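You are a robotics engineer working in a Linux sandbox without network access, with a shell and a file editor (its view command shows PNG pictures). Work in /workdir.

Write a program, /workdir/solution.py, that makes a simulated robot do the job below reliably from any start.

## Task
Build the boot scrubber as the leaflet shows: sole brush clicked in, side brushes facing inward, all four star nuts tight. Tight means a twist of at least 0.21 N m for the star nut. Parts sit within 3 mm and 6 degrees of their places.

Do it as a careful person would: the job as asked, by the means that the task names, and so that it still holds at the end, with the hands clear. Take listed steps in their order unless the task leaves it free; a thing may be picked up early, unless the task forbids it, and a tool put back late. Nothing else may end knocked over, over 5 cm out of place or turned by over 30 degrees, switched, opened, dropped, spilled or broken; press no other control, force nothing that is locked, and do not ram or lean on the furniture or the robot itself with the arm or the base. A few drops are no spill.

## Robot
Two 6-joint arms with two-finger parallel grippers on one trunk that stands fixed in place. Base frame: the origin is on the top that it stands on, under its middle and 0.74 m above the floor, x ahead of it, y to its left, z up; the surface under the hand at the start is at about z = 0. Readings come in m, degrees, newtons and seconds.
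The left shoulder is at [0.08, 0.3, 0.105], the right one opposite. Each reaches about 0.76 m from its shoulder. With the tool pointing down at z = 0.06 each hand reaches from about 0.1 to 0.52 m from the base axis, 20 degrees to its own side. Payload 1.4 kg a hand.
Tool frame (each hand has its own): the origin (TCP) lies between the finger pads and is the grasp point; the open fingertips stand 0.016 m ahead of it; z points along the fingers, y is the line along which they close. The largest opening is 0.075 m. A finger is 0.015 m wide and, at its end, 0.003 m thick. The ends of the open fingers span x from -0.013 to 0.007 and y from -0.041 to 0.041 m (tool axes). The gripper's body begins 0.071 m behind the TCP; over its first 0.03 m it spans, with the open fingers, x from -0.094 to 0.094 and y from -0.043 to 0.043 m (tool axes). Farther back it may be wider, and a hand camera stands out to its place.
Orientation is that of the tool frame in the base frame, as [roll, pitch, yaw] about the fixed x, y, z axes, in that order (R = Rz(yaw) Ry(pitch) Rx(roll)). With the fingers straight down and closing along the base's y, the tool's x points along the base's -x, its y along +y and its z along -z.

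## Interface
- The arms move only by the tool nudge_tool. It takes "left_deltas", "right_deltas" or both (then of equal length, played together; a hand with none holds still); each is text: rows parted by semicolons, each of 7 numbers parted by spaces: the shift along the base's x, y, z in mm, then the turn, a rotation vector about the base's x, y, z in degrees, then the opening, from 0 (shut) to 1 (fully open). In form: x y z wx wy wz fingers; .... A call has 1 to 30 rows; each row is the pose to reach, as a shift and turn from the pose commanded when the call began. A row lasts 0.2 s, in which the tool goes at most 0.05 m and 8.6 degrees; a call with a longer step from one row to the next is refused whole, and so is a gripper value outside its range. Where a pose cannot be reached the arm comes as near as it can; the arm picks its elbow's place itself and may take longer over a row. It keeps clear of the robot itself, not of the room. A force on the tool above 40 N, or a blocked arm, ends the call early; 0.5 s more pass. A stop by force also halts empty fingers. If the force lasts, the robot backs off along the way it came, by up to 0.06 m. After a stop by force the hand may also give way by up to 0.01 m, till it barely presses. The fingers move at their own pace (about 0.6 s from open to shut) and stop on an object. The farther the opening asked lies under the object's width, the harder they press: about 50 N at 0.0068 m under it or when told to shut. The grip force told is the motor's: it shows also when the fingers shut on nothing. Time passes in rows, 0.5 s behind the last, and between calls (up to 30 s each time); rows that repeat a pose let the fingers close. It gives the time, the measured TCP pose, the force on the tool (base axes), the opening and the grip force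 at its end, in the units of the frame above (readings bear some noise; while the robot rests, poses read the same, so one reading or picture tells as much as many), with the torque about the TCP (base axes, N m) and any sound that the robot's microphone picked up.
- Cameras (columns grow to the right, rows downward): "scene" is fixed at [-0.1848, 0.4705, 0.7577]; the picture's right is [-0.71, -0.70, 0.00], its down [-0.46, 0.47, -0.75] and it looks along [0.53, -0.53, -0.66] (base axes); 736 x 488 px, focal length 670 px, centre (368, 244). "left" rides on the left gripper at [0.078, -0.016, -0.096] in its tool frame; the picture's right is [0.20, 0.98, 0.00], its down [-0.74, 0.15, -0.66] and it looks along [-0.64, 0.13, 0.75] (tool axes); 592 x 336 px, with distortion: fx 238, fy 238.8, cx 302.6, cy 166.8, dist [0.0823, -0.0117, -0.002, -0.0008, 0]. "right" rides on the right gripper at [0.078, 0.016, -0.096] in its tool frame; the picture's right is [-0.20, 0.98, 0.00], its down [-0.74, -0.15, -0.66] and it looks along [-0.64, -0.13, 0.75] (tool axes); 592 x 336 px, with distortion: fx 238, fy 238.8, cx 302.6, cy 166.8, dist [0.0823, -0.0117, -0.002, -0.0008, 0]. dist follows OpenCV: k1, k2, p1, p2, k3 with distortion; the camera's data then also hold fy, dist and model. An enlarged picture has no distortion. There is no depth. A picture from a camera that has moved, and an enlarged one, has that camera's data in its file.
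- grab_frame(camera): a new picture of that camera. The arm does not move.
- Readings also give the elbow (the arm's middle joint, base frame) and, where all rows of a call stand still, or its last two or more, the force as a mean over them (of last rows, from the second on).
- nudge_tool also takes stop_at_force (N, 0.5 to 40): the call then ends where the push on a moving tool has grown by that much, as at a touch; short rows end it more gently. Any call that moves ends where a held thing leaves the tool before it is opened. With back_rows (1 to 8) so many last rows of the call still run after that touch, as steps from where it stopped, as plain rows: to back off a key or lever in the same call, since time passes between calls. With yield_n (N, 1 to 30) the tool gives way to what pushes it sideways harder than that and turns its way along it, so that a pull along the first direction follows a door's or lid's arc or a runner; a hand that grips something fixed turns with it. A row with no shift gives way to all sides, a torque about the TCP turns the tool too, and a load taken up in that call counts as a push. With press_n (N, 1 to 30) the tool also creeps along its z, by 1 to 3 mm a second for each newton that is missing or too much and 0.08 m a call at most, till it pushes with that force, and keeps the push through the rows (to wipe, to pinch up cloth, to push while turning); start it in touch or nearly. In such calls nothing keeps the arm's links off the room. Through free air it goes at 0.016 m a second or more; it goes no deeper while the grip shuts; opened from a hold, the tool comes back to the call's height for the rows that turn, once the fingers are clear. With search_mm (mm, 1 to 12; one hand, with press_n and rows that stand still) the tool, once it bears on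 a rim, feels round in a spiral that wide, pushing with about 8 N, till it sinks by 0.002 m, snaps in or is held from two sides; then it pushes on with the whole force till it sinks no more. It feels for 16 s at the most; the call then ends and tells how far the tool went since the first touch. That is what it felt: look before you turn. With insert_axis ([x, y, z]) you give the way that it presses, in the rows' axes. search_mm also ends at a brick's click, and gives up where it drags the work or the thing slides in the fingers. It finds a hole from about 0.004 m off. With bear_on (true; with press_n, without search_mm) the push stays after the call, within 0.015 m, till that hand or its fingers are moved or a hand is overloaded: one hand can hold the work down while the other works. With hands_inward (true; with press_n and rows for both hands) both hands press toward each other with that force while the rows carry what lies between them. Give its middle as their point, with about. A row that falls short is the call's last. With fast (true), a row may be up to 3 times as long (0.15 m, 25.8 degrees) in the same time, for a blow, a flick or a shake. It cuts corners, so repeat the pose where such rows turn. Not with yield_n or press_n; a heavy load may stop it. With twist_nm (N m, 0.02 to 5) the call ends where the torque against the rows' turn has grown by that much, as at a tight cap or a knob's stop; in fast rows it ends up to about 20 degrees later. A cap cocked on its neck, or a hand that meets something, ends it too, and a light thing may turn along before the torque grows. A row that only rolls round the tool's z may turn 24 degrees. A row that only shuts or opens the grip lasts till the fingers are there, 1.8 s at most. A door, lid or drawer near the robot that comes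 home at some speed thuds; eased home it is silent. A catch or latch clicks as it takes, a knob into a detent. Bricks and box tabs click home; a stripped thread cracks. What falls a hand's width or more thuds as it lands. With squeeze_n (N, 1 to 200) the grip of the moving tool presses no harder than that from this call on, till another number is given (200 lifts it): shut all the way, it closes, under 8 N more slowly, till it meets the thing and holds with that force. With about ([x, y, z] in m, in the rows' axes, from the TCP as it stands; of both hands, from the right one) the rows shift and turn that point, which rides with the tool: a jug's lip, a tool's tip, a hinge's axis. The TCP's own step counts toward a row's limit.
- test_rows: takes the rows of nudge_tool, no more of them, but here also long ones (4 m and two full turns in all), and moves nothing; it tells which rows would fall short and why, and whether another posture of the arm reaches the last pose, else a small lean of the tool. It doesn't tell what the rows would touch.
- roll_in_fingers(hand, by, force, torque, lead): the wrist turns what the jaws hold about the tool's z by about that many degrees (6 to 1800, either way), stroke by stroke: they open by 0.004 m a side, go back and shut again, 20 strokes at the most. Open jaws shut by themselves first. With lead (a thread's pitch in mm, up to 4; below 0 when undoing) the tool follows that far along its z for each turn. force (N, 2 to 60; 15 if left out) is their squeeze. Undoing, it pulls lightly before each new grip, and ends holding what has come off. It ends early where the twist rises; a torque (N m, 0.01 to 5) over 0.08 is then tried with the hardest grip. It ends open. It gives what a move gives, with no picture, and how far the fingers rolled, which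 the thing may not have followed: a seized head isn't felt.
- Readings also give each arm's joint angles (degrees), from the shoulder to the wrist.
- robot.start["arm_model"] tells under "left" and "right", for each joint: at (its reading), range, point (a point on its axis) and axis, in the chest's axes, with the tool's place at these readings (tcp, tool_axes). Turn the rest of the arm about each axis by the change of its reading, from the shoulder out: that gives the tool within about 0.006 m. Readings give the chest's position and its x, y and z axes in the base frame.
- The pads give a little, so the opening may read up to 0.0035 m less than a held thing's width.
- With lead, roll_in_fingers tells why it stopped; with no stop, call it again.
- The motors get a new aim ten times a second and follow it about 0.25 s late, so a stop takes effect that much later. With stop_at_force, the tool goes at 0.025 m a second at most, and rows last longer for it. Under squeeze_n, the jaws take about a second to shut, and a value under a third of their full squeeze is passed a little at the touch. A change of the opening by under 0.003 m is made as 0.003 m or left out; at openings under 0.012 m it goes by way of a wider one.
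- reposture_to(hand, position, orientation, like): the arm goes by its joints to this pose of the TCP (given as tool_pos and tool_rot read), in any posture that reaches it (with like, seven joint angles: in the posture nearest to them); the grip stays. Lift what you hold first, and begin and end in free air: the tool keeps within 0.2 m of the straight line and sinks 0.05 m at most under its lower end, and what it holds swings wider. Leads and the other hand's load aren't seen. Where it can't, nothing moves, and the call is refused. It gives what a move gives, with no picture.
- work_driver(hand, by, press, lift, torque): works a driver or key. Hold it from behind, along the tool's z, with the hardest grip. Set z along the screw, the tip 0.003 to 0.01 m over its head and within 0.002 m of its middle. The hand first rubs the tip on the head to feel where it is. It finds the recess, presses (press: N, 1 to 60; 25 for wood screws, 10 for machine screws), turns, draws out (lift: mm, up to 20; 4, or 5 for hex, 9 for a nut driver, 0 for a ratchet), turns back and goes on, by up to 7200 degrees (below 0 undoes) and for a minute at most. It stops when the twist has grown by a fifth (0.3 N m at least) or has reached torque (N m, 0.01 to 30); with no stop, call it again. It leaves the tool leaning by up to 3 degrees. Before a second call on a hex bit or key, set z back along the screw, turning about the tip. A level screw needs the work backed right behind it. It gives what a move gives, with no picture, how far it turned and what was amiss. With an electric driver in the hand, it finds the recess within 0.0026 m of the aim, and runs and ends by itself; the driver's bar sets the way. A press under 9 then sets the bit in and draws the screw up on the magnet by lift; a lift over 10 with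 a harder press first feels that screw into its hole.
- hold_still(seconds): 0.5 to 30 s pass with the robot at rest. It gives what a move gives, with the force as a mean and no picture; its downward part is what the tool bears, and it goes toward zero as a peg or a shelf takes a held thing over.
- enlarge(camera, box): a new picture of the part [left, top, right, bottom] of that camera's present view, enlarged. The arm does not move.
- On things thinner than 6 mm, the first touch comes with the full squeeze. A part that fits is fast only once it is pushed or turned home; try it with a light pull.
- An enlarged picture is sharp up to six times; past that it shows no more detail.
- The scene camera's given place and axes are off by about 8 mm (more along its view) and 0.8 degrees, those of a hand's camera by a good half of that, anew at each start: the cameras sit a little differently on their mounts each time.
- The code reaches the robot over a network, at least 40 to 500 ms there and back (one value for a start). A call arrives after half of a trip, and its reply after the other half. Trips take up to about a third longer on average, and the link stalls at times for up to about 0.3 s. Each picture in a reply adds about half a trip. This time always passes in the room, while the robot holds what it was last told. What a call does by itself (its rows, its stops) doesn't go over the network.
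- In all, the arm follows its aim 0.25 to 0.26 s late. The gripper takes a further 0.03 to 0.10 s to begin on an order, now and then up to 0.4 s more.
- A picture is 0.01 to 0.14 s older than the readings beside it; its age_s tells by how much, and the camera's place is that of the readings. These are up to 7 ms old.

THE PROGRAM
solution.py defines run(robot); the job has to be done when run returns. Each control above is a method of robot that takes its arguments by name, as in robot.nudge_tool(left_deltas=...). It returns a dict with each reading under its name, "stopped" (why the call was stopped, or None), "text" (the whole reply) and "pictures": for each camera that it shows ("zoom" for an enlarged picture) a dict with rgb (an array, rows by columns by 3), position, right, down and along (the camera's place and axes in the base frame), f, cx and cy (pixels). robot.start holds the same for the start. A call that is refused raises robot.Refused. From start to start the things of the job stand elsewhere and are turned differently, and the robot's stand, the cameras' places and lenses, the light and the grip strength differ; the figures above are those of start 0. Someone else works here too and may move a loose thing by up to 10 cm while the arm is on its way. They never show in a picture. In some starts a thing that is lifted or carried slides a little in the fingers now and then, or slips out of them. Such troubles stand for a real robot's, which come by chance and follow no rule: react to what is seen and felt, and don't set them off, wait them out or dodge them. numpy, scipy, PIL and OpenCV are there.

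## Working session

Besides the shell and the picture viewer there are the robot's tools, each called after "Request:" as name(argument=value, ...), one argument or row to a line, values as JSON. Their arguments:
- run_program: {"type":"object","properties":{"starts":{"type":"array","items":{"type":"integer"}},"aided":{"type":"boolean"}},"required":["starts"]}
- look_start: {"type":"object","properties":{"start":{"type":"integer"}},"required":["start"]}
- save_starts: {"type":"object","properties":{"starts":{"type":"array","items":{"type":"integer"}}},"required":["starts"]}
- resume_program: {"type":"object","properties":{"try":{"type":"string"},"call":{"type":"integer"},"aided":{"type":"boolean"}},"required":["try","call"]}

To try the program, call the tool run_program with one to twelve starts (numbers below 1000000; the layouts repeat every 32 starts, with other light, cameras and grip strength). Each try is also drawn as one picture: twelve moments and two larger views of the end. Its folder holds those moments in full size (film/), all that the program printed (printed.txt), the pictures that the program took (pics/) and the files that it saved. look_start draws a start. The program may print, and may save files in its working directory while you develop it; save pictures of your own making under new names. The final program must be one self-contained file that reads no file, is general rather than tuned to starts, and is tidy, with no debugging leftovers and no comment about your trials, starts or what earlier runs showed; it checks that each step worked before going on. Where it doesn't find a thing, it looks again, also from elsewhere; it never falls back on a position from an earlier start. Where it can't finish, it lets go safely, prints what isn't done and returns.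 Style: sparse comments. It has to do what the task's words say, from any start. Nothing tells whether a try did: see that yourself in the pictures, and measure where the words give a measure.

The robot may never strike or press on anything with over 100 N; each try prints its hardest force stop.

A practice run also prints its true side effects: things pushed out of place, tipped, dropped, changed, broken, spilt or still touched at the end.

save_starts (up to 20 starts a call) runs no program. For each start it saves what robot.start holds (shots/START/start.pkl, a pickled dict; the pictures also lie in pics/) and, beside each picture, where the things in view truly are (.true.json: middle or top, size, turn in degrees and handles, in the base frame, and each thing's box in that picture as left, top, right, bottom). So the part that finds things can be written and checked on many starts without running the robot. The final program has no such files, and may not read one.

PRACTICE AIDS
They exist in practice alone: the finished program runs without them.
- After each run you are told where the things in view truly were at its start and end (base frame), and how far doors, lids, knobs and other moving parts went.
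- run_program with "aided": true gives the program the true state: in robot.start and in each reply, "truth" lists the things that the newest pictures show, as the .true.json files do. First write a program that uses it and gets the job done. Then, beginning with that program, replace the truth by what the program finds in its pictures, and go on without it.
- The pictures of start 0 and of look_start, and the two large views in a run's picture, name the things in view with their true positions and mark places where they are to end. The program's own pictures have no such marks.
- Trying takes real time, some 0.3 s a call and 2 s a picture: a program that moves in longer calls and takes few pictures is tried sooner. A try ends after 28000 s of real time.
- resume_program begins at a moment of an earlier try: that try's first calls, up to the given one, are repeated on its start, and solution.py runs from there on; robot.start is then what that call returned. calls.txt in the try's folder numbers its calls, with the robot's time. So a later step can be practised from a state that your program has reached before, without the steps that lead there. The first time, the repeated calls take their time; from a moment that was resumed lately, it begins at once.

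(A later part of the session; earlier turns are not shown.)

```bash
cd /workdir && cat src/e_arm.py src/f_cell.py
```

```text
# ---------------------------------------------------------------- moving an arm

STIFFNESS = np.array([80.0, 80, 80, 10, 10, 10])
FRICTION = np.radians([0.25, 0.55, 0.45, 0.45, 0.55, 0.3])
SHAKE = np.radians([0.6, 1, -1, 1, 1, 0.7])
OPEN = 0.075


class Failed(Exception):
    """A step did not work out."""


class Arm:
    """One arm. Its q are joint readings, its poses are true poses in the room."""

    def __init__(self, robot, hand, cal, heard):
        self.robot, self.hand, self.cal, self.heard = robot, hand, cal, heard
        self.side = 1 if hand == "left" else -1
        self.held, self.in_hand, self.grasped, self.span, self.shots = None, None, None, 0, []
        self.read(robot.start)
        self.resync()
        self.opening = min(self.width, OPEN)

    def read(self, reply):
        self.reply, self.reading = reply, read_pose(reply, self.hand)
        self.q = ik(self.hand, self.reading)
        self.width = reply[self.hand + "_gripper_width"]
        self.force = np.array(reply[self.hand + "_ft_force"])
        self.heard.append(reply.get("heard", ""))
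        return reply

    def slipped(self):
        """Whether the fingers no longer span what they gripped."""
        return self.held is not None and self.width < max(self.span - 0.005, 0.001)

    def resync(self):
        """Takes the measured pose for the commanded one."""
        self.aim = self.q.copy()
        self.sent = fk(self.hand, self.aim + self.lean_into(self.aim))

    def tool(self):
        return self.cal.tool(self.hand, self.q)

    def sighted(self):
        """The readings with the joints' play taken into account."""
        return self.q + PLAY * np.tanh((ik(self.hand, self.sent) - self.lean_into(self.aim) - self.q) / 0.004)

    def aimed(self):
        return self.cal.tool(self.hand, self.aim)

    def joints(self, T):
        q = self.cal.joints(self.hand, T)
        if margin(q) < -1:
            raise Failed("the %s arm can't reach there" % self.hand)
        return q

    def lean_into(self, q, force=(0, 0, 0), torque=(0, 0, 0), at=(0, 0, 0)):
        """How far past q to command, so as to bear the load and exert this force (at a point of the tool)."""
        T, points, axes = chain(self.hand, q)
        moment = np.cross(apply(T, at) - points, force) + torque
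        if self.held is not None:
            middle = apply(T @ self.in_hand, self.held.shape.middle)
            moment = moment + np.cross(middle - points, UP * WEIGHT[self.held.kind])
        return (moment * axes).sum(1) / STIFFNESS

    def play(self, aims, extra=0.0, **options):
        """Runs through joint aims, one a row; extra is added to the commands."""
        poses = [self.sent]
        for q, more in zip(aims, np.broadcast_to(extra, (len(aims), 6))):
            A, B = poses[-1], fk(self.hand, np.clip(q + self.lean_into(q) + more, Q_LOW, Q_HIGH))
            d, a = apart(A, B)
            n = int(max(d / 0.048, a / (8.3 * DEG))) + 1
            poses += [between(A, B, (k + 1) / n) for k in range(n)]
        for k in range(1, len(poses), 30):
            R, p = self.sent[:3, :3], self.sent[:3, 3]
            text = ";".join(" ".join("%.3f" % v for v in [*(T[:3, 3] - p) * 1000, *rotvec(T[:3, :3] @ R.T) / DEG, self.opening / OPEN])
                            for T in poses[k:k + 30])
            try:
                reply = self.read(self.robot.nudge_tool(**{self.hand + "_deltas": text}, **options))
            except self.robot.Refused as why:
                raise Failed(str(why))
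            self.sent = poses[k:k + 30][-1]
            trouble = reply["stopped"] or next((key for key in reply if "out of reach" in key), None)
            if trouble or self.slipped():
                self.resync()
                raise Failed(trouble or "the %s has slipped" % self.held.kind)
        self.aim = np.array(aims[-1])

    def sweep(self, path):
        """Follows straight lines in joint space."""
        step = 0.03 if self.held else 0.04
        aims, q0 = [], self.aim
        for q1 in path:
            n = 1
            while True:
                leg = q0 + (q1 - q0) * np.linspace(0, 1, n + 1)[:, None]
                poses = [fk(self.hand, q) for q in leg]
                longest = max(max(d / step, a / (7 * DEG)) for d, a in map(apart, poses, poses[1:]))
                if longest <= 1:
                    break
                n = int(n * longest) + 1
            aims += list(leg[1:])
            q0 = q1
        self.play([(self.aim + aims[0]) / 2] + aims + aims[-1:])
        d, a = apart(self.tool(), self.aimed())
        if d > 0.02 or a > 6 * DEG:
            self.resync()
            raise Failed("the %s arm didn't get there" % self.hand)

    def line(self, T, step):
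        A = self.aimed()
        d, a = apart(A, T)
        n = int(max(d / step, a / (step * 5))) + 1
        return np.array([self.joints(between(A, T, u)) for u in np.linspace(0, 1, n + 1)[1:]])

    def glide(self, T, step=0.004, **options):
        """Goes straight to T, leading each joint by its friction."""
        aims = self.line(T, step)
        lead = FRICTION * np.tanh((aims[-1] - self.aim) / (0.4 * DEG))
        self.play([*aims, aims[-1], aims[-1]], [lead] * (len(aims) + 1) + [lead * 0.5], **options)

    def settle(self, T, within=0.0012):
        """Shakes the joints free of their friction, so that the tool comes to rest at T."""
        q = self.joints(T)
        size = np.r_[np.linspace(1.5, 0.4, 12) * (-1) ** np.arange(12), 0]
        for _ in range(3):
            lead = list(self.line(T, 0.012)) if np.abs(q - self.aim).max() > DEG else []
            self.play(lead + [q] * 13, np.r_[np.zeros(len(lead)), size][:, None] * SHAKE)
            d, a = apart(self.tool(), T)
            if np.linalg.norm((self.tool() - T)[:3, 3] * [1, 1, 0.5]) < within and a < 0.5 * DEG:
                return
            trust = 1 if d > 0.003 else 0.5
            self.sent = fk(self.hand, ik(self.hand, self.sent) + trust * (self.q - q))

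    def push(self, T, force):
        """Bears down at T with this force."""
        q = self.joints(T)
        self.play([q] * 5, [self.lean_into(q, -UP * max(force - less, 0)) for less in (3, 1.5, 0, 0, 0)])

    def wiggle(self, T, first, last):
        """Feels round T in a level spiral."""
        turn = [r * rz(k * np.pi / 3)[:, 0] for k, r in enumerate(np.linspace(first, last, 18))]
        self.play([self.joints(shifted(T, d)) for d in [*turn, 0]])

    def follow(self, poses, force=0, **options):
        """Runs through tool poses, one a row, bearing down with this force."""
        aims = np.array([self.joints(T) for T in [*poses, poses[-1]]])
        lead = FRICTION * np.tanh(np.diff([self.aim, *aims], axis=0) / (0.3 * DEG))
        self.play(aims, lead + [self.lean_into(q, -UP * force) for q in aims], **options)

    def screw(self, poses, torque):
        """Turns what is gripped through these poses; gives how far it went and whether the torque stopped it."""
        start, stalled = self.tool(), False
        try:
            self.follow(poses[1:], 2, twist_nm=torque)
        except Failed as why:
            if "twist" not in str(why) and "torque" not in str(why):
                raise
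            stalled = True
        return (0.5 - yaw_of(self.tool() @ inv(start))) % (2 * np.pi) - 0.5, stalled

    def unwind(self, poses):
        """Goes back to the first of these poses, by way of the others."""
        here = int(np.argmin([apart(self.aimed(), T)[1] for T in poses]))
        self.follow(poses[here::-1])

    def grip(self, opening, **options):
        self.opening = float(np.clip(opening, 0, OPEN))
        self.read(self.robot.nudge_tool(**{self.hand + "_deltas": "0 0 0 0 0 0 %.3f" % (self.opening / OPEN)}, **options))

    def hand_balls(self, opening):
        finger = FINGER_BALLS + [0, opening / 2, 0, 0]
        return np.vstack([finger, finger * [1, -1, 1, 1], PALM_BALLS * [1, -self.side, 1, 1]])

    def balls(self, q, opening=None, held=True):
        """Balls that cover what the arm holds, its hand and (the last nine) its links."""
        T, points, _ = self.cal.chain(self.hand, q)
        load = [placed(T @ self.in_hand, BALLS[self.held.kind])] if held and self.held else []
        u = np.linspace(0, 1, 6)[:, None]
        links = np.vstack([points[3] + (points[2] - points[3]) * u, points[2] + (points[1] - points[2]) * u[1:4]])
        return np.vstack([*load, placed(T, self.hand_balls(self.width if opening is None else opening)), np.c_[links, [0.045] * 9]])

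    def shapes(self, q, width):
        """The arm's solids with their poses."""
        T, points, _ = self.cal.chain(self.hand, q)
        out = [(PALM, T)] + [(FINGERS[s], T @ pose(None, [0, s * width / 2, 0])) for s in (-1, 1)]
        for a, b in (points[1:3], points[2:4]):
            out.append((LIMB, pose(rz(np.arctan2(*(b - a)[1::-1])) @ ry(np.arccos(unit(b - a)[2])), a)))
        return out


# ---------------------------------------------------------------- the work cell

LEVERS = np.array([0.5, 0.45, 0.4, 0.25, 0.2, 0.1])


class Cell:
    """What is known of the room, with looking and free moves."""

    def __init__(self, robot):
        self.robot = robot
        self.cal = Calibration(robot.start)
        self.heard = []
        self.arms = {h: Arm(robot, h, self.cal, self.heard) for h in HANDS}
        self.gains = {name: grey_balance(pic["rgb"]) for name, pic in robot.start["pictures"].items()}
        self.lens = {name: View(pic, self.gains[name]) for name, pic in robot.start["pictures"].items()}
        self.frame, self.things = Thing("frame", np.eye(4)), []
        self.rng = np.random.default_rng(1)
        self.leash = 0.33
        self.views, self.mishaps, self.stops, self.acting = [], [], [], None
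        self.last_seen, self.searches = {}, dict.fromkeys(LONG, 0)

    def other(self, arm):
        return self.arms[HANDS[arm.hand == "left"]]

    def standing(self, skip=()):
        held = [arm.held for arm in self.arms.values()]
        return [t for t in [self.frame] + self.things if t not in held and t not in skip]

    def solids(self, skip=()):
        return [(t.shape, t.T) for t in self.standing(skip)]

    def clearance(self, arm, q, opening=None, held=True, skip=(), more=(), within=0.02):
        balls = arm.balls(q, opening, held)
        P, r = balls[:, :3], balls[:, 3]
        outward = np.linalg.norm(P[:, :2] - BASE[arm.hand][:2], axis=1) + r
        least = min((P[:, 2] - r + 0.006 * (r < 0.003)).min(), self.leash + within - outward.max(),
                    GUARDED[arm.hand].gap(np.eye(4), balls[:-3], within))
        low, high = (P - r[:, None]).min(0) - within, (P + r[:, None]).max(0) + within
        for t in [*self.standing(skip), *more]:
            middle = t.middle()
            if np.linalg.norm(middle - np.clip(middle, low, high)) < np.linalg.norm(t.shape.high - t.shape.middle):
                least = min(least, t.shape.gap(t.T, balls, within))
        return least

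    def room(self, kind, T):
        """The gap between a part at pose T and what stands about."""
        return min(shape.gap(S, placed(T, BALLS[kind])) for shape, S in [(FIXTURES, np.eye(4)), *self.solids()])

    def arm_gap(self, arm, q):
        A, B = arm.balls(q), self.other(arm).balls(self.other(arm).aim)
        return min(ball_gap(A, B), ball_gap(A[A[:, 3] > 0.009], B[B[:, 3] > 0.009]) - 0.03)

    def hub(self, arm, heading, roll, radius=0.3, height=0.21):
        """Joints for a drawn-in pose above everything on the table."""
        p = BASE[arm.hand] * [1, 1, 0] + rz(heading) @ [radius, 0, height]
        q = ik(arm.hand, pose(tool_down(heading, (0.3 + 2 * (height - 0.15) + max(radius - 0.35, 0) * 1.5)), p))
        return np.r_[q[:5], roll]

    def raised(self, arm, q, by):
        T = shifted(arm.cal.tool(arm.hand, q), UP * by)
        for lean in (0, 0.15, 0.3, 0.45, 0.6):
            up = arm.cal.joints(arm.hand, pose(rz(q[0]) @ ry(-lean) @ rz(-q[0]) @ T[:3, :3], T[:3, 3]))
            if margin(up) > 1:
                return up
        return q

    def route(self, arm, goal, room):
        ends = [(fk(arm.hand, q), min(self.clearance(arm, q, within=room), self.arm_gap(arm, q))) for q in (arm.aim, goal)]
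        known = {}

        def free(a, b):
            key = (a.tobytes(), b.tobytes())
            if key not in known:
                n = int(np.abs(b - a) @ LEVERS / 0.02) + 2
                known[key] = all(clear(a + (b - a) * u) for u in self.rng.permutation(n)[:, None] / n + 1 / n)
            return known[key]

        def clear(q):
            T = fk(arm.hand, q)
            need = min(room, *(gap - 0.002 + 0.12 * apart(T, E)[0] for E, gap in ends))
            if any(np.abs(q - stop) @ LEVERS < 2.5 * need for who, stop in self.stops if who is arm):
                return False
            return self.clearance(arm, q, within=room) >= need and self.arm_gap(arm, q) >= need

        def vias(q):
            back = self.cal.joints(arm.hand, backed(self.cal.tool(arm.hand, q), 0.06))
            return [q] + [self.raised(arm, q, by) for by in (0.04, 0.08, 0.14)] + [back] * (margin(back) > 1)

        paths = [[a, b, goal] for a in vias(arm.aim) for b in vias(goal)]
        for size in ((0.38, 0.2), (0.3, 0.21), (0.24, 0.22), (0.28, 0.3)):
            hubs = [self.hub(arm, q[0], q[5], *size) for q in (arm.aim, goal)]
            paths += [[a, *hubs, b, goal] for a in vias(arm.aim) for b in vias(goal)]
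        paths.sort(key=lambda path: np.abs(np.diff([arm.aim] + path, axis=0)).max(1).sum())
        for path in paths:
            legs = [(a, b) for a, b in zip([arm.aim] + path, path) if np.abs(a - b).max() > 1e-9]
            if all(free(a, b) for a, b in legs):
                return [b for _, b in legs]
        return None

    def travel(self, arm, goal, room=0.018):
        """Moves through free air to joints or to a tool pose."""
        goal = arm.joints(goal) if goal.ndim == 2 else goal
        path = self.route(arm, goal, room)
        if path is None and not self.other(arm).held and not self.parked(self.other(arm)):
            self.park(self.other(arm))
            path = self.route(arm, goal, room)
        if path is None:
            path = self.route(arm, goal, room / 3)
        if path is None:
            raise Failed("no free way for the %s arm" % arm.hand)
        self.take(arm, path)

    def take(self, arm, path):
        """Follows a route; a place where that ends early is kept clear of from then on."""
        try:
            if path:
                arm.sweep(path)
        except Failed:
            self.stops.append((arm, arm.q))
            self.get_clear(arm)
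            raise

    def get_clear(self, arm, first=()):
        """Moves a hand a few centimetres: to one of the first poses, or else where it has most room."""
        def room(T):
            qs = [self.cal.joints(arm.hand, between(arm.aimed(), T, u)) for u in (0.3, 0.6, 1)]
            if min(map(margin, qs)) < 0:
                return -np.inf
            return sum(min(self.clearance(arm, q, within=0.06), self.arm_gap(arm, q)) for q in qs)

        others = [shifted(arm.aimed(), 0.04 * unit([*xy, z])) for xy in ring(1, 8) for z in (0, 1)] + [shifted(arm.aimed(), UP * 0.04)]
        for T in [*first, *sorted(others, key=room)[:-6:-1]]:
            with suppress(Failed):
                return arm.glide(T, 0.008)

    def rest(self, arm):
        return self.hub(arm, arm.side * 1.4, 0, 0.27, 0.22)

    def parked(self, arm):
        return np.abs(arm.aim - self.rest(arm)).max() < 0.02

    def park(self, arm):
        for _ in range(3):
            path = self.route(arm, self.rest(arm), 0.018) or self.route(arm, self.rest(arm), 0.006)
            if path is None and not self.parked(arm):
                self.get_clear(arm)
                continue
            with suppress(Failed):
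                return self.take(arm, path)

    def look(self, name, points=None, box=None):
        """A picture with the calibrated pose; enlarged to a box, or so as to show the given points."""
        arm, lens = self.arms.get(name), self.lens[name]
        if points is not None:
            lens.T = self.cal.camera(name, arm and arm.q)[0]
            uv = np.clip(lens.project(points), 0, lens.size)
            size = np.clip(max(np.ptp(uv, axis=0) / lens.size), 1 / 6, 1) * lens.size
            low = np.clip((uv.min(0) + uv.max(0) - size) / 2, 0, lens.size - size)
            box = *low, *(low + size)
        if box is None:
            reply = self.robot.grab_frame(camera=name)
        else:
            reply = self.robot.enlarge(camera=name, box=[int(v) for v in box])
        self.heard.append(reply.get("heard", ""))
        view = View(next(iter(reply["pictures"].values())), self.gains[name])
        view.name, view.q = name, arm and arm.sighted()
        view.arms = {h: (a.q, a.width) for h, a in self.arms.items()}
        self.place_view(view)
        self.expose(view)
        return view

    def expose(self, view):
        """Scales a picture so that the bare table always looks equally bright."""
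        uv = np.stack(np.meshgrid(*[np.linspace(5, n - 6, 24) for n in view.size]), -1).reshape(-1, 2)
        P, colour = view.on_plane(uv, 0), sample(view.rgb, uv) * view.gains
        bare = (np.ptp(colour, axis=1) < 0.12 * colour.mean(1)) & (colour.mean(1) > 70) & (np.abs(P[:, :2] - [0.35, 0]) < [0.35, 0.6]).all(1)
        bare[bare] = ~hidden(view, P[bare], view.hides + self.solids())
        if bare.sum() > 20:
            view.gains = view.gains * np.float32(160 / np.median(colour[bare]))

    def place_view(self, view):
        view.T = self.cal.camera(view.name, view.q)[0]
        view.hides = [(FIXTURES, np.eye(4))] + [s for h, state in view.arms.items() for s in self.arms[h].shapes(*state)]
        if view.name in HANDS:
            view.tool = self.cal.tool(view.name, view.q)

    def in_the_way(self, but):
        held = [(arm.held.shape, arm.tool() @ arm.in_hand) for arm in self.arms.values() if arm.held not in (None, *but)]
        return held + [(t.shape, t.T) for t in self.standing(but) if t.kind != "wall"]

    def outline(self, thing):
        """A thing's shape and what lies before it; the frame comes with the parts that are fixed on it."""
        fixed = [t for t in self.things if t.checked and t.kind != "nut"] if thing is self.frame else []
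        parts = [(thing.shape, np.eye(4), 1)] + [(t.shape, t.place, 0.5 * (t.kind != "sleeve")) for t in fixed]
        return joined(parts), self.in_the_way([thing, *fixed])

    def sight_landmark(self, view, thing, mark, need):
        """Fits a landmark in a view and learns from it; gives its pose as this view has it, or None."""
        shape, hides = self.outline(thing)
        cov = self.cal.spread(view.name, view.q, mark)
        sd = np.sqrt(np.diag(cov))
        start = np.clip(2.5 * (sd[:3].max() + 0.12 * sd[3:].max()), 0.004, 0.035)
        reaches = [r for r in (0.035, 0.025, 0.018, 0.012, 0.008, 0.005, 0.003) if r < start * 1.3] + [0.002, 0.001, 0.001]
        args = [view], shape, self.cal.place(mark), cov, reaches, hides
        fit = Fit(*args)
        if fit.support < 0.55 and start > 0.004 and fit.count > 100:
            size, axes = np.linalg.eigh(cov[:3, :3])
            steps = cov[:, :3] @ axes[:, 1:] / np.sqrt(size[1:])
            fit = max(fit, best_fit(np.vstack([ring(1.2, 6), ring(2.4, 8)]) @ steps.T, *args), key=lambda f: f.support)
        if fit.support < need:
            return None
        M = inv(view.T) @ fit.T
        measured = fit.T @ twist(np.linalg.solve(fit.info + 25 * np.eye(6), np.linalg.solve(cov, fit.x)))
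        self.cal.add(view.name, view.q, inv(view.T) @ measured, fit.info, mark)
        thing.T = self.cal.place(mark)
        self.place_view(view)
        return view.T @ M

    def sight_frame(self, view, need=0.45):
        seen = self.sight_landmark(view, self.frame, 0, need)
        self.place_frame()
        return seen

    def place_frame(self):
        self.frame.T = self.cal.place()
        for thing in self.things:
            if thing.seat is not None:
                thing.T = self.frame.T @ thing.place

    def sight_fingers(self, arm):
        return self.cal.sight_fingers(arm.hand, [View(self.robot.start["pictures"][arm.hand], self.gains[arm.hand]), self.look(arm.hand)])

    def viewpoints(self, arm, count, headings, good=lambda C: True):
        """Random joint poses above everything on the table, with their camera poses."""
        out = []
        for _ in range(8000):
            draw = self.rng.uniform
            q = self.hub(arm, draw(*headings), draw(-1.8, 1.8), draw(0.18, min(self.leash - 0.05, 0.48)), draw(0.17, 0.24))
            q[3:5] += draw(-0.4, 0.4), draw(-0.6, 0.6)
            if margin(q) < 3:
                continue
            T = self.cal.tool(arm.hand, q)
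            C = T @ self.cal.eye(arm.hand)
            if T[2, 3] > 0.17 and good(C) and self.clearance(arm, q, within=0.04) > 0.035 and self.arm_gap(arm, q) > 0.03:
                out.append((q, C))
                if len(out) == count:
                    break
        return out

    def calibrate(self, arm, wanted):
        """Shows the frame to a hand's camera from the poses that tell most about the arm."""
        middle = apply(self.frame.T, [0, 0, 0.02])

        def shows(C):
            x, y, z = apply(inv(C), middle)
            return z > 0.15 and abs(x / z) < 0.5 and -0.45 < y / z < -0.1

        def gain(q):
            M, J, noise = self.cal.expected(arm.hand, q)
            blur = np.diag([0.001] * 3 + [0.006] * 3) ** 2 * np.linalg.norm(M[:3, 3]) ** 2 + noise
            return np.linalg.slogdet(np.eye(6) + np.linalg.solve(blur, J @ self.cal.cov @ J.T))[1] - 0.8 * np.abs(q - arm.aim).max()

        heading = bearing(arm.hand, middle)
        poses, good = [q for q, _ in self.viewpoints(arm, 60, (heading - 0.7, heading + 0.7), shows)], 0
        for _ in range(min(wanted + 4, len(poses))):
            if good < wanted and self.visit(arm, poses.pop(int(np.argmax([gain(q) for q in poses])))):
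                view = self.views[-1]
                corners = apply(self.frame.T, self.frame.shape.corners)
                if good and max(np.ptp(view.project(corners), axis=0) / view.size) < 0.6:
                    view = self.look(arm.hand, np.vstack([corners + 0.012, corners - 0.012]))
                good += self.sight_frame(view) is not None
        return good

    def visit(self, arm, q):
        """Goes there and keeps a picture."""
        try:
            self.travel(arm, q, 0.03)
        except Failed:
            return False
        self.views.append(self.look(arm.hand))
        return True
```

```bash
cd /workdir && cat src/fz_tumbled.py; sed -n 1,330p src/g_survey.py
```

```text
# ---------------------------------------------------------------- a long part that lies any way up

def longest(kind):
    """A thing's longest side, as a vector in its own frame."""
    size = SHAPES[kind].high - SHAPES[kind].low
    return np.eye(3)[size.argmax()] * size.max()


def faces(kind):
    """The rotations that lay a long part on one of its sides."""
    R = Rotation.create_group("O").as_matrix().round()
    return R[R[:, 2] @ longest(kind) == 0]


@lru_cache
def boxed(kind):
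    """A coarse stand-in for a part, made of boxes."""
    s = Shape(longest(kind).max() * 1000 / 6)
    for low, high in SHAPES[kind].boxes * 1000:
        s.prism(rect(low[0], high[0], low[1], high[1]), low[2], high[2], METAL)
    return s.done()


def masked(view, known, near):
    """A copy of a view in which the robot and the edges of known things don't count."""
    view = copy(view)
    view.scale = view.f[0] / np.linalg.norm(near - view.T[:3, 3])
    uv = np.stack(np.meshgrid(*[np.arange(3, n, 6) for n in view.size]), -1)
    screens = [(t.shape, t.T) for t in known if t.kind in ("leaflet", "wall")]
    free = ~hidden(view, view.on_plane(uv.reshape(-1, 2), near[2]), view.hides + screens)
    free = cv2.erode(cv2.resize(np.float32(free).reshape(uv.shape[:2]), tuple(view.size)), np.ones((9, 9)))
    for thing in known:
        e = edge_profiles(view, thing.shape, thing.T, 1)
        for u in e["uv"].astype(int) if e else ():
            cv2.circle(free, tuple(u), int(0.003 * view.scale + 2), 0, -1)
    view.free = free
    return view


def stray_edges(view):
    """The edges of a masked view, by their doubled angles, and where there could be any."""
    img = np.log(view.maps()[0] + 30)
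    gx, gy = cv2.Sobel(img, -1, 1, 0), cv2.Sobel(img, -1, 0, 1)
    cos, sin = (gy * gy - gx * gx).sum(2), -2 * (gx * gy).sum(2)
    full = np.hypot(cos, sin) + 0.1
    return cv2.merge([cos / full, sin / full, full / full]) * view.free[..., None]


def smeared(field, px):
    field = cv2.GaussianBlur(field, (0, 0), px)
    size = np.hypot(field[..., :1], field[..., 1:2]) + 1e-6
    field[..., :2] *= np.tanh(size * max(px / 2, 1)) / size
    field[[0, -1]] = field[:, [0, -1]] = 0
    return field


def likeness(fields, box, R, p):
    """How well a box shape lies along the edges, at each of these rotations and middles."""
    total, count = 0, 0.5 * len(box.P)
    P, D, n1, n2 = (np.float32(v) for v in (box.P - box.middle, box.D, box.n1, box.n2))
    for view, field in fields:
        M = inv(view.T)
        Rc, pc = np.float32(M[:3, :3] @ R).transpose(0, 2, 1), np.float32(apply(M, p))[:, None]
        Pc, Dc, eye = P @ Rc + pc, D @ Rc, -(Rc @ pc.transpose(0, 2, 1))[..., 0]
        shown = (eye @ n1.T > (P * n1).sum(1)) | (eye @ n2.T > (P * n2).sum(1))
        u, v = (Dc[..., k] * Pc[..., 2] - Pc[..., k] * Dc[..., 2] for k in (0, 1))
        cos, sin, free = np.moveaxis(sample(field, view.pixels(Pc)), 2, 0)
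        total = total + (shown * (cos * (u * u - v * v) + sin * 2 * u * v) / (u * u + v * v + 1e-12)).sum(1)
        count = count + (shown * free).sum(1)
    return total / count


def rummage(kind, near, spread, views, rng):
    """Rough poses of a part near a point: many random ones, each led to the edges about it."""
    box, length, n = boxed(kind), longest(kind).max(), int(20000 + 8e6 * spread ** 2)
    arms = np.linalg.norm((box.high - box.middle) * (1 - np.eye(3)), axis=1)

    def turned(v):
        return Rotation.from_rotvec(v).as_matrix()

    def lowest(R):
        return -((box.corners - box.middle) @ R[:, 2].T).min(0)

    R = turned(np.outer(rng.uniform(0, 2 * np.pi, n), UP)) @ turned(rng.normal(0, 0.3, (n, 3)) * rng.integers(2, size=(n, 1)))
    R = R @ rng.choice(faces(kind), n)
    p = np.c_[near[:2] + rng.normal(0, spread, (n, 2)), lowest(R) + rng.choice([0, 0, 0, 0.008, 0.015, 0.015, 0.03, 0.06], n)]
    edges = [stray_edges(view) for view in views]
    for blur, keep, tries in (0.022, 2000, 12), (0.015, 1000, 16), (0.01, 400, 24), (0.005, 200, 30):
        blur *= np.sqrt(length)
        fields = [(view, smeared(field, blur * view.scale)) for view, field in zip(views, edges)]
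        score = np.concatenate([likeness(fields, box, R[k:k + 2000], p[k:k + 2000]) for k in range(0, len(p), 2000)])
        R, p, score = (v[np.argsort(-score)[:keep]] for v in (R, p, score))
        for _ in range(tries):
            S, q = R @ turned(rng.normal(0, 0.7 * blur, (keep, 3)) / arms), p + rng.normal(0, 0.7 * blur, (keep, 3))
            q[:, 2] = np.maximum(q[:, 2], lowest(S) - 0.002)
            new = likeness(fields, box, S, q)
            better = new > score
            R[better], p[better], score[better] = S[better], q[better], new[better]
    best = []
    for k in np.argsort(-score):
        if all(np.linalg.norm(p[k] - p[j]) > 0.01 for j in best):
            best.append(k)
    return [pose(R[k], p[k] - R[k] @ box.middle) for k in best[:5]]


# ---------------------------------------------------------------- finding things

CELL = 0.003
GRID = np.stack(np.meshgrid(np.arange(300) * CELL, np.arange(-260, 260) * CELL, indexing="ij"), -1)


def level(z, every=1):
    xy = GRID[every // 2::every, every // 2::every]
    return np.dstack([xy, np.full(xy.shape[:2], z)])


def sightliness(view, points, hides=(), enough=700):
    """How well a view shows these points, from 0 to 1."""
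    P = points.reshape(-1, 3)
    Pc = apply(inv(view.T), P)
    ok = (Pc[:, 2] > 0.03) & view.inside(view.pixels(Pc))
    ok[ok] = ~hidden(view, P[ok], [*view.hides, *hides])
    far = np.linalg.norm(Pc, axis=1)
    worth = np.minimum(view.f[0] / far / enough, 1) ** 2 * ramp((view.T[2, 3] - P[:, 2]) / far, 0.2, 0.6)
    return (ok * worth).reshape(points.shape[:-1])


def plan_view(views, z, feature, hides=()):
    """The mean of a picture feature over the grid at height z (one, or one for each place), and how well each place is seen."""
    total, weight = np.zeros((2, *GRID.shape[:2]), np.float32)
    P = level(z)
    for view in views:
        w = cv2.resize(sightliness(view, P[2::4, 2::4], hides), GRID.shape[1::-1])
        total += w * feature(view, view.project(P))
        weight += w
    return total / (weight + 1e-6), weight


def greenness(view, uv):
    return sample(view.maps()[1][..., GREEN], uv)


def darkness(view, uv):
    return cv2.blur(blackness(view, uv) * (1 - sample(view.maps()[1][..., WOOD], uv)), (3, 3))


def boredness(view, uv):
    """How much each place looks like a dark hole in a bright ring."""
    light = sample(view.maps()[0], uv).sum(2)
    rim = cv2.erode(light, np.uint8([[0, 1, 1, 1, 0], [1, 0, 0, 0, 1], [1, 0, 0, 0, 1], [1, 0, 0, 0, 1], [0, 1, 1, 1, 0]]))
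    return cv2.GaussianBlur(cv2.dilate(ramp((rim - light) / (rim + 60), 0.04, 0.3), np.ones((5, 5))), (0, 0), 1)


def peaks(score, count, spacing, floor):
    score = score.copy()
    for _ in range(count):
        i, j = np.unravel_index(score.argmax(), score.shape)
        if score[i, j] < floor:
            return
        cv2.circle(score, (int(j), int(i)), int(spacing / CELL), -1, -1)
        yield i, j


def rectangles(plan, half, count, floor=0.1):
    """The poses at which a rectangle covers most of a plan view and leaves its rim bare."""
    n = int(np.hypot(*half) / CELL) + 6
    xy = np.stack(np.meshgrid(*[np.arange(-n, n + 1) * CELL] * 2, indexing="ij"), -1)
    yaws, scores = np.arange(0, np.pi, np.pi / 60), []
    for yaw in yaws:
        out = (np.abs(xy @ rz(yaw)[:2, :2]) - half).max(2)
        inner, rim = out < 0, (out > 0.003) & (out < 0.015)
        scores.append(cv2.filter2D(plan.astype(np.float32), -1, inner / inner.sum() - rim / rim.sum()))
    best = np.argmax(scores, 0)
    return [pose(rz(yaws[best[at]]), [*GRID[at], 0]) for at in peaks(np.max(scores, 0), count, 0.5 * max(half), floor)]


def around(point, size):
    return point + np.vstack([np.eye(3), -np.eye(3)]) * size


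def scatter(radius, spacing):
    """Points that fill a disc evenly."""
    k = np.arange(int(np.pi * (radius / spacing) ** 2))
    return np.c_[np.cos(k * 2.4), np.sin(k * 2.4)] * spacing * np.sqrt(k / np.pi)[:, None]


def resting(kind, R, at):
    """A part's pose with this rotation, its middle over a point and its lowest corner at that point's height."""
    shape = SHAPES[kind]
    return pose(R, [*(at[:2] - (R @ shape.middle)[:2]), at[2] - (shape.corners @ R[2]).min()])


def rests(kind, at, tilts):
    """The poses in which a small part can lie at a point."""
    return [resting(kind, rz(yaw * DEG) @ ry(-tilt * DEG) @ rz(spin * DEG), at) for tilt in tilts
            for yaw in (range(0, 360 if kind == "nut" else 180, 30) if tilt % 180 else [0])
            for spin in ((0, 17, 34) if kind == "nut" else [0])]


def levelled(kind, T):
    """A part's pose set level, if it leans by a few degrees only."""
    up, middle = T[:3, np.abs(T[2, :3]).argmax()], SHAPES[kind].middle
    axis = np.cross(up, UP) * np.sign(up[2])
    R = rot(axis) @ T[:3, :3] if np.linalg.norm(axis) < (5 if kind in ROUND else 2) * DEG else T[:3, :3]
    return pose(R, apply(T, middle) - R @ middle)


def spread_about(T, middle, sizes):
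    """A spread, given in the room's axes about a thing's middle, in the thing's own frame."""
    A = adjoint(inv(T) @ pose(None, apply(T, middle)))
    return A @ np.diag(np.square(sizes)) @ A.T


def extremes(kind, T):
    """Points round the middle and the ends of a thing at pose T."""
    return np.vstack([around(apply(T, SHAPES[kind].middle + longest(kind) * u), 0.012) for u in (-0.45, 0, 0.45)])


def footprint(thing, P, grow=0.0):
    """Which points lie in a thing's box, as seen from above."""
    turn = rz(np.arctan2(*thing.T[1::-1, np.abs(thing.T[2, :2]).argmin()]))
    corners, Q = (apply(thing.T, thing.shape.corners) @ turn)[:, :2], (P @ turn)[..., :2]
    return ((Q > corners.min(0) - grow) & (Q < corners.max(0) + grow)).all(-1)


def best_of(options, choose=max):
    return choose(options, key=lambda option: option[0])


LARGE = {
    "board": (woodiness, 0.008, (0.21, 0.0275)),
    "sole brush": (blackness, 0.032, (0.023, 0.06)),
    "side brush": (woodiness, 0.025, (0.026, 0.088)),
    "stand": (woodiness, 0.008, (0.065, 0.03)),
}
PLAIN = {"board": 0.62, "sole brush": 0.57, "side brush": 0.72, "stand": 0.6, "scraper bar": 0.55, "nut": 0.68, "sleeve": 0.64}
NARROWING = [0.02, 0.012, 0.008, 0.005, 0.003, 0.002, 0.001, 0.001]
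HOLDERS = ("board", "stand")
TILTS = {"sleeve": (0, 90), "nut": (0, 44, 90, 180)}
COUNT = {"board": 1, "sole brush": 1, "side brush": 2, "stand": 1, "scraper bar": 1, "nut": 4, "sleeve": 4}


class Survey(Cell):
    def best_views(self, points, count, skip=()):
        solids = self.solids(skip)
        worth = [sightliness(view, points, solids, 1500).mean() for view in self.views]
        views = [self.views[k] for k in np.argsort(worth)[::-1] if worth[k] > 0.01]
        scene = [view for view in views if view.name == "scene"]
        return [view for view in views if view not in scene[1:]][:count]

    def judge(self, kind, poses, views, sizes, reaches, skip=()):
        """The pose that the views bear out best, after fitting, as (support, pose)."""
        shape, hides, best = SHAPES[kind], self.solids(skip), (0.0, poses[0])
        for T in poses:
            fits = []
            for view in views:
                fits.append(Fit([view], shape, T, spread_about(T, shape.middle, sizes), reaches, hides))
                if len(fits) == 2 and np.mean([fit.support for fit in fits]) < best[0] - 0.15:
                    break
            support = np.array([fit.support for fit in fits])
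            if fits and np.sort(support)[len(fits) // 4:].mean() > best[0]:
                weights = [fit.support ** 4 * np.linalg.inv(fit.cov + np.eye(6) * 0.001 ** 2) for fit in fits]
                x = np.linalg.solve(sum(weights), sum(W @ fit.x for W, fit in zip(weights, fits)))
                best = np.sort(support)[len(fits) // 4:].mean(), T @ twist(x)
        return best

    def all_of(self, kind):
        return [t for t in self.things if t.kind == kind]

    def missing(self, kind):
        return COUNT[kind] - len(self.all_of(kind))

    def ground(self, P):
        """The height at which a small part would lie under these points."""
        tops = {"board": 0.0085, "stand": 0.0085, "frame": PLATE / 1000}
        return np.max([tops[t.kind] * footprint(t, P, -0.002) for t in self.standing() if t.kind in tops], 0)

    def under(self, point):
        return np.r_[point[:2], self.ground(np.r_[point[:2], 0])]

    def vacant(self, grow):
        """Where on the grid something not yet known can be."""
        P = level(0)
        free = ramp(self.in_reach(P), 0, 0.1)
        for t in self.standing():
            free *= ~footprint(t, P, grow) | (t.kind in ("board", "stand", "frame") and grow > 0)
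        mounts = (np.abs(np.abs(GRID) - [0.06, 0.3]) < [0.048, 0.11]).all(2)
        return free * ~mounts * (np.linalg.norm(GRID, axis=2) > 0.055 + grow)

    def judge_large(self, kind, poses, views=None):
        models = [kind] + ["stand and bar"] * (kind == "stand" and self.missing("scraper bar"))
        args = poses, views or self.best_views(extremes(kind, poses[0]), 5), [0.012, 0.012, 0.002, 0.01, 0.01, 0.06]
        return best_of(self.judge(model, *args, [0.015, 0.01, 0.006, 0.003, 0.002, 0.001]) for model in models)

    def large_candidates(self, kind):
        feature, z, half = LARGE[kind]
        plan, weight = plan_view(self.views, z, feature, self.solids())
        places = rectangles(plan ** 2 * ramp(weight, 0, 0.2) * self.vacant(0), half, 12)
        if kind != "side brush":
            return [self.judge_large(kind, [T]) for T in places]
        return [self.judge_large(kind, [T @ mm(x, 0, 0, turn) for x in (-10, 10) for turn in (0, 180)]) for T in places]

    def taken(self, kind, T):
        """Whether a known thing is where a part at pose T would be."""
        shape = SHAPES[kind]
        core = np.r_[apply(T, shape.middle), min(0.005, (shape.high - shape.middle).min() - 0.0035)]
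        return any(t.shape.gap(t.T, core[None]) < 0 for t in self.standing() if t.kind != "board")

    def adopt(self, kind, found, need):
        for support, T in sorted(found, key=lambda f: -f[0]):
            if support > need and self.missing(kind) and not self.taken(kind, T):
                self.things.append(Thing(kind, levelled(kind, T)))
                self.searches[kind] = 0

    def tie_views(self):
        """Refines the calibration all over the table, with the large things as landmarks."""
        marks = {t: self.cal.new_landmark(t.T) for t in self.things if t.kind in LARGE}
        shown = [(sightliness(view, apply(t.T, t.shape.corners[::2]) + UP * 0.002, self.solids([t])).mean(), view, t)
                 for view in self.views for t in marks]
        for worth, view, thing in sorted(shown, key=lambda s: -s[0]):
            if worth > 0.15:
                self.place_view(view)
                self.sight_landmark(view, thing, marks[thing], 0.55)
        for thing, mark in [(self.frame, 0), *marks.items()]:
            thing.T = self.cal.place(mark)
        for view in self.views:
            self.place_view(view)
        self.cal.settle()

    def find_leaflet(self, anyhow):
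        """The leaflet stands behind the board, before the wall. If it isn't seen, all that room is kept clear of."""
        for board in self.all_of("board"):
            B = board.T @ pose(rz(np.pi * (board.T[:3, 1] @ board.T[:3, 3] < 0)))
            views = self.best_views(around(apply(B, [-0.14, 0.095, 0.02]), 0.012), 6)
            for turn in (0, 7, -7):
                support, T = self.judge("leaflet", [B @ mm(-x, 95, 0, turn) for x in range(-20, 300, 35)], views,
                                        [0.02, 0.02, 0.002, 0.01, 0.01, 0.06], [0.03, 0.02, 0.012, 0.008, 0.004, 0.003])
                if support > 0.45:
                    back = apply(inv(B) @ T, SHAPES["leaflet"].corners)[:, 1].max()
                    self.things += [Thing("leaflet", T), Thing("wall", B @ pose(None, [0, back, 0]))]
                    return True
            self.things += [Thing("wall", B @ mm(0, 55, 0))] * anyhow
            return anyhow

    def spots(self, z, feature, blur):
        """Where a small part may be, by a picture feature at this height over the ground."""
        plan, weight = plan_view(self.views, z + self.ground(level(0)), feature, self.solids())
        plan *= weight / (weight + 0.3) * self.vacant(0.004 * blur)
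        plan = cv2.GaussianBlur(plan, (0, 0), blur) - cv2.GaussianBlur(plan, (0, 0), 9)
        return [self.under(GRID[at]) for at in peaks(plan, 9, 0.02, 0.07)]

    def judge_small(self, kind, poses):
        views = self.best_views(extremes(kind, poses[0]), 4)
        return self.judge(kind, poses, views, [0.007, 0.007, 0.002, 0.04, 0.04, 0.25], [0.009, 0.006, 0.003, 0.002, 0.001])

    def at_rest(self, kind, T):
        """How well a pose suits a part that lies on what is known, neither in it nor afloat, from 0 to 1."""
        gap = min(apply(T, SHAPES[kind].corners)[:, 2].min(), self.room(kind, T))
        return ramp(gap, -0.012, -0.003) * ramp(gap, 0.03, 0.005)

    def judge_freely(self, kind, T, views):
        """Judges a long part's rough pose, and that pose rolled onto its other sides."""
        shape, hides = SHAPES[kind], self.solids()
        rolls = [rot(unit(longest(kind)) * k * np.pi / 2) for k in range(4 if "brush" in kind else 1)]
        poses = [T @ pose(R, shape.middle - R @ shape.middle) for R in rolls]
        fits = [Fit(views, shape, T, spread_about(T, shape.middle, [0.006] * 3 + [0.15] * 3), NARROWING[2:-1], hides) for T in poses]
        poses = [fit.T for fit in sorted(fits, key=lambda fit: fit.support)[-2:]]
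        support, T = self.judge(kind, poses, views, [0.002] * 3 + [0.015] * 3, NARROWING[4:])
        return support * self.at_rest(kind, T), T

    def tumbled(self, kind, near, spread, close=()):
        """The likely poses of a part that may lie any way up near a point."""
        def best(points, count):
            return [masked(view, self.standing(), points.mean(0)) for view in [*close, *self.best_views(points, count - len(close))]]

        poses = rummage(kind, near, spread, best(around(near, spread + 0.01), 6), self.rng)
        return [self.judge_freely(kind, T, best(extremes(kind, T), 5)) for T in poses]

    def strays(self, kind):
        """The likely poses of a lost long part, each time farther round the place where it was last."""
        self.searches[kind] = min(self.searches[kind] + 1, 4)
        places = self.last_seen.get(kind, self.frame.middle())[:2] + scatter(0.1 * self.searches[kind], 0.16)
        return [found for xy in places for found in self.tumbled(kind, np.r_[xy, 0.02], 0.08)]

    def candidates(self, kind):
        """The likely poses of a kind of thing, each with its support in the pictures so far."""
        if kind in LARGE:
            return self.large_candidates(kind)
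        if kind == "scraper bar":
            return [self.judge_large(kind, [stand.T @ mm(0, 0, 8.5)]) for stand in self.all_of("stand")]
        spots = self.spots(0.011, darkness, 2) if kind == "nut" else self.spots(0.037, boredness, 2)
        return [self.judge_small(kind, rests(kind, at, [0])) for at in spots]

    def lying_sleeves(self):
        return [self.judge_small("sleeve", [resting("sleeve", S[:3, :3] @ ry(np.pi / 2), at + 0.019 * S[:3, 0]) for S in turns(12)])
                for at in self.spots(0.009, boredness, 1)]

    def examine(self, kind, T):
        """Has a close look at a doubtful find; gives its support and pose."""
        shape = SHAPES[kind]
        middle = apply(T, shape.middle)
        views = self.close_looks(middle, np.linalg.norm(shape.high - shape.middle) + 0.018)
        if kind in ROUND:
            args = views, [0.007, 0.007, 0.004, 0.15, 0.15, 0.25], [0.009, 0.006, 0.003, 0.002, 0.001]
            return self.judge(kind, [self.judge(kind, [T] + rests(kind, self.under(middle), TILTS[kind]), *args)[1]], *args)
        shifts = np.outer((0, -0.12, 0.12, -0.24, 0.24), longest(kind))
        turned = [np.eye(4)] + [mm(x, 0, 0, 180) for x in (0, -28) if kind == "side brush"]
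        support, T = self.judge_large(kind, [T @ pose(None, d) @ S for S in turned for d in shifts], views)
        if kind not in LONG or support > PLAIN[kind]:
            return support, T
        return best_of([(support, T), *self.tumbled(kind, middle, 0.02, views)])

    def find(self, kind, trust=True):
        """Takes what is plain to see, then examines the other likely places."""
        found = self.candidates(kind)
        self.adopt(kind, found, PLAIN[kind] if trust else 1)
        if self.missing(kind):
            found += self.lying_sleeves() if kind == "sleeve" else self.strays(kind) if kind in LONG else []
        found = [(support, T) for support, T in found if support > 0.3 and not self.taken(kind, T)]
        for _, T in sorted(found, key=lambda f: -f[0])[:self.missing(kind) + 2]:
            if self.missing(kind) and not self.taken(kind, T):
                self.adopt(kind, [self.examine(kind, T)], PLAIN[kind] - 0.15)

    def close_looks(self, point, size, skip=()):
        """Enlarged pictures of a spot, from the sides that show it best."""
        options, views, solids = [], [], self.solids(skip)
        for arm in self.arms.values():
            lens, heading = self.lens[arm.hand], bearing(arm.hand, point)
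            for q, lens.T in self.viewpoints(arm, 40, (heading - 0.8, heading + 0.8)):
                lens.hides = arm.shapes(q, arm.width)[:3]
                options.append((sightliness(lens, around(point, size / 2), solids, 2000).mean(), unit(lens.T[:3, 3] - point), arm, q))
        while options and len(views) < 3:
            worth, side, arm, q = options.pop(int(np.argmax([option[0] for option in options])))
```

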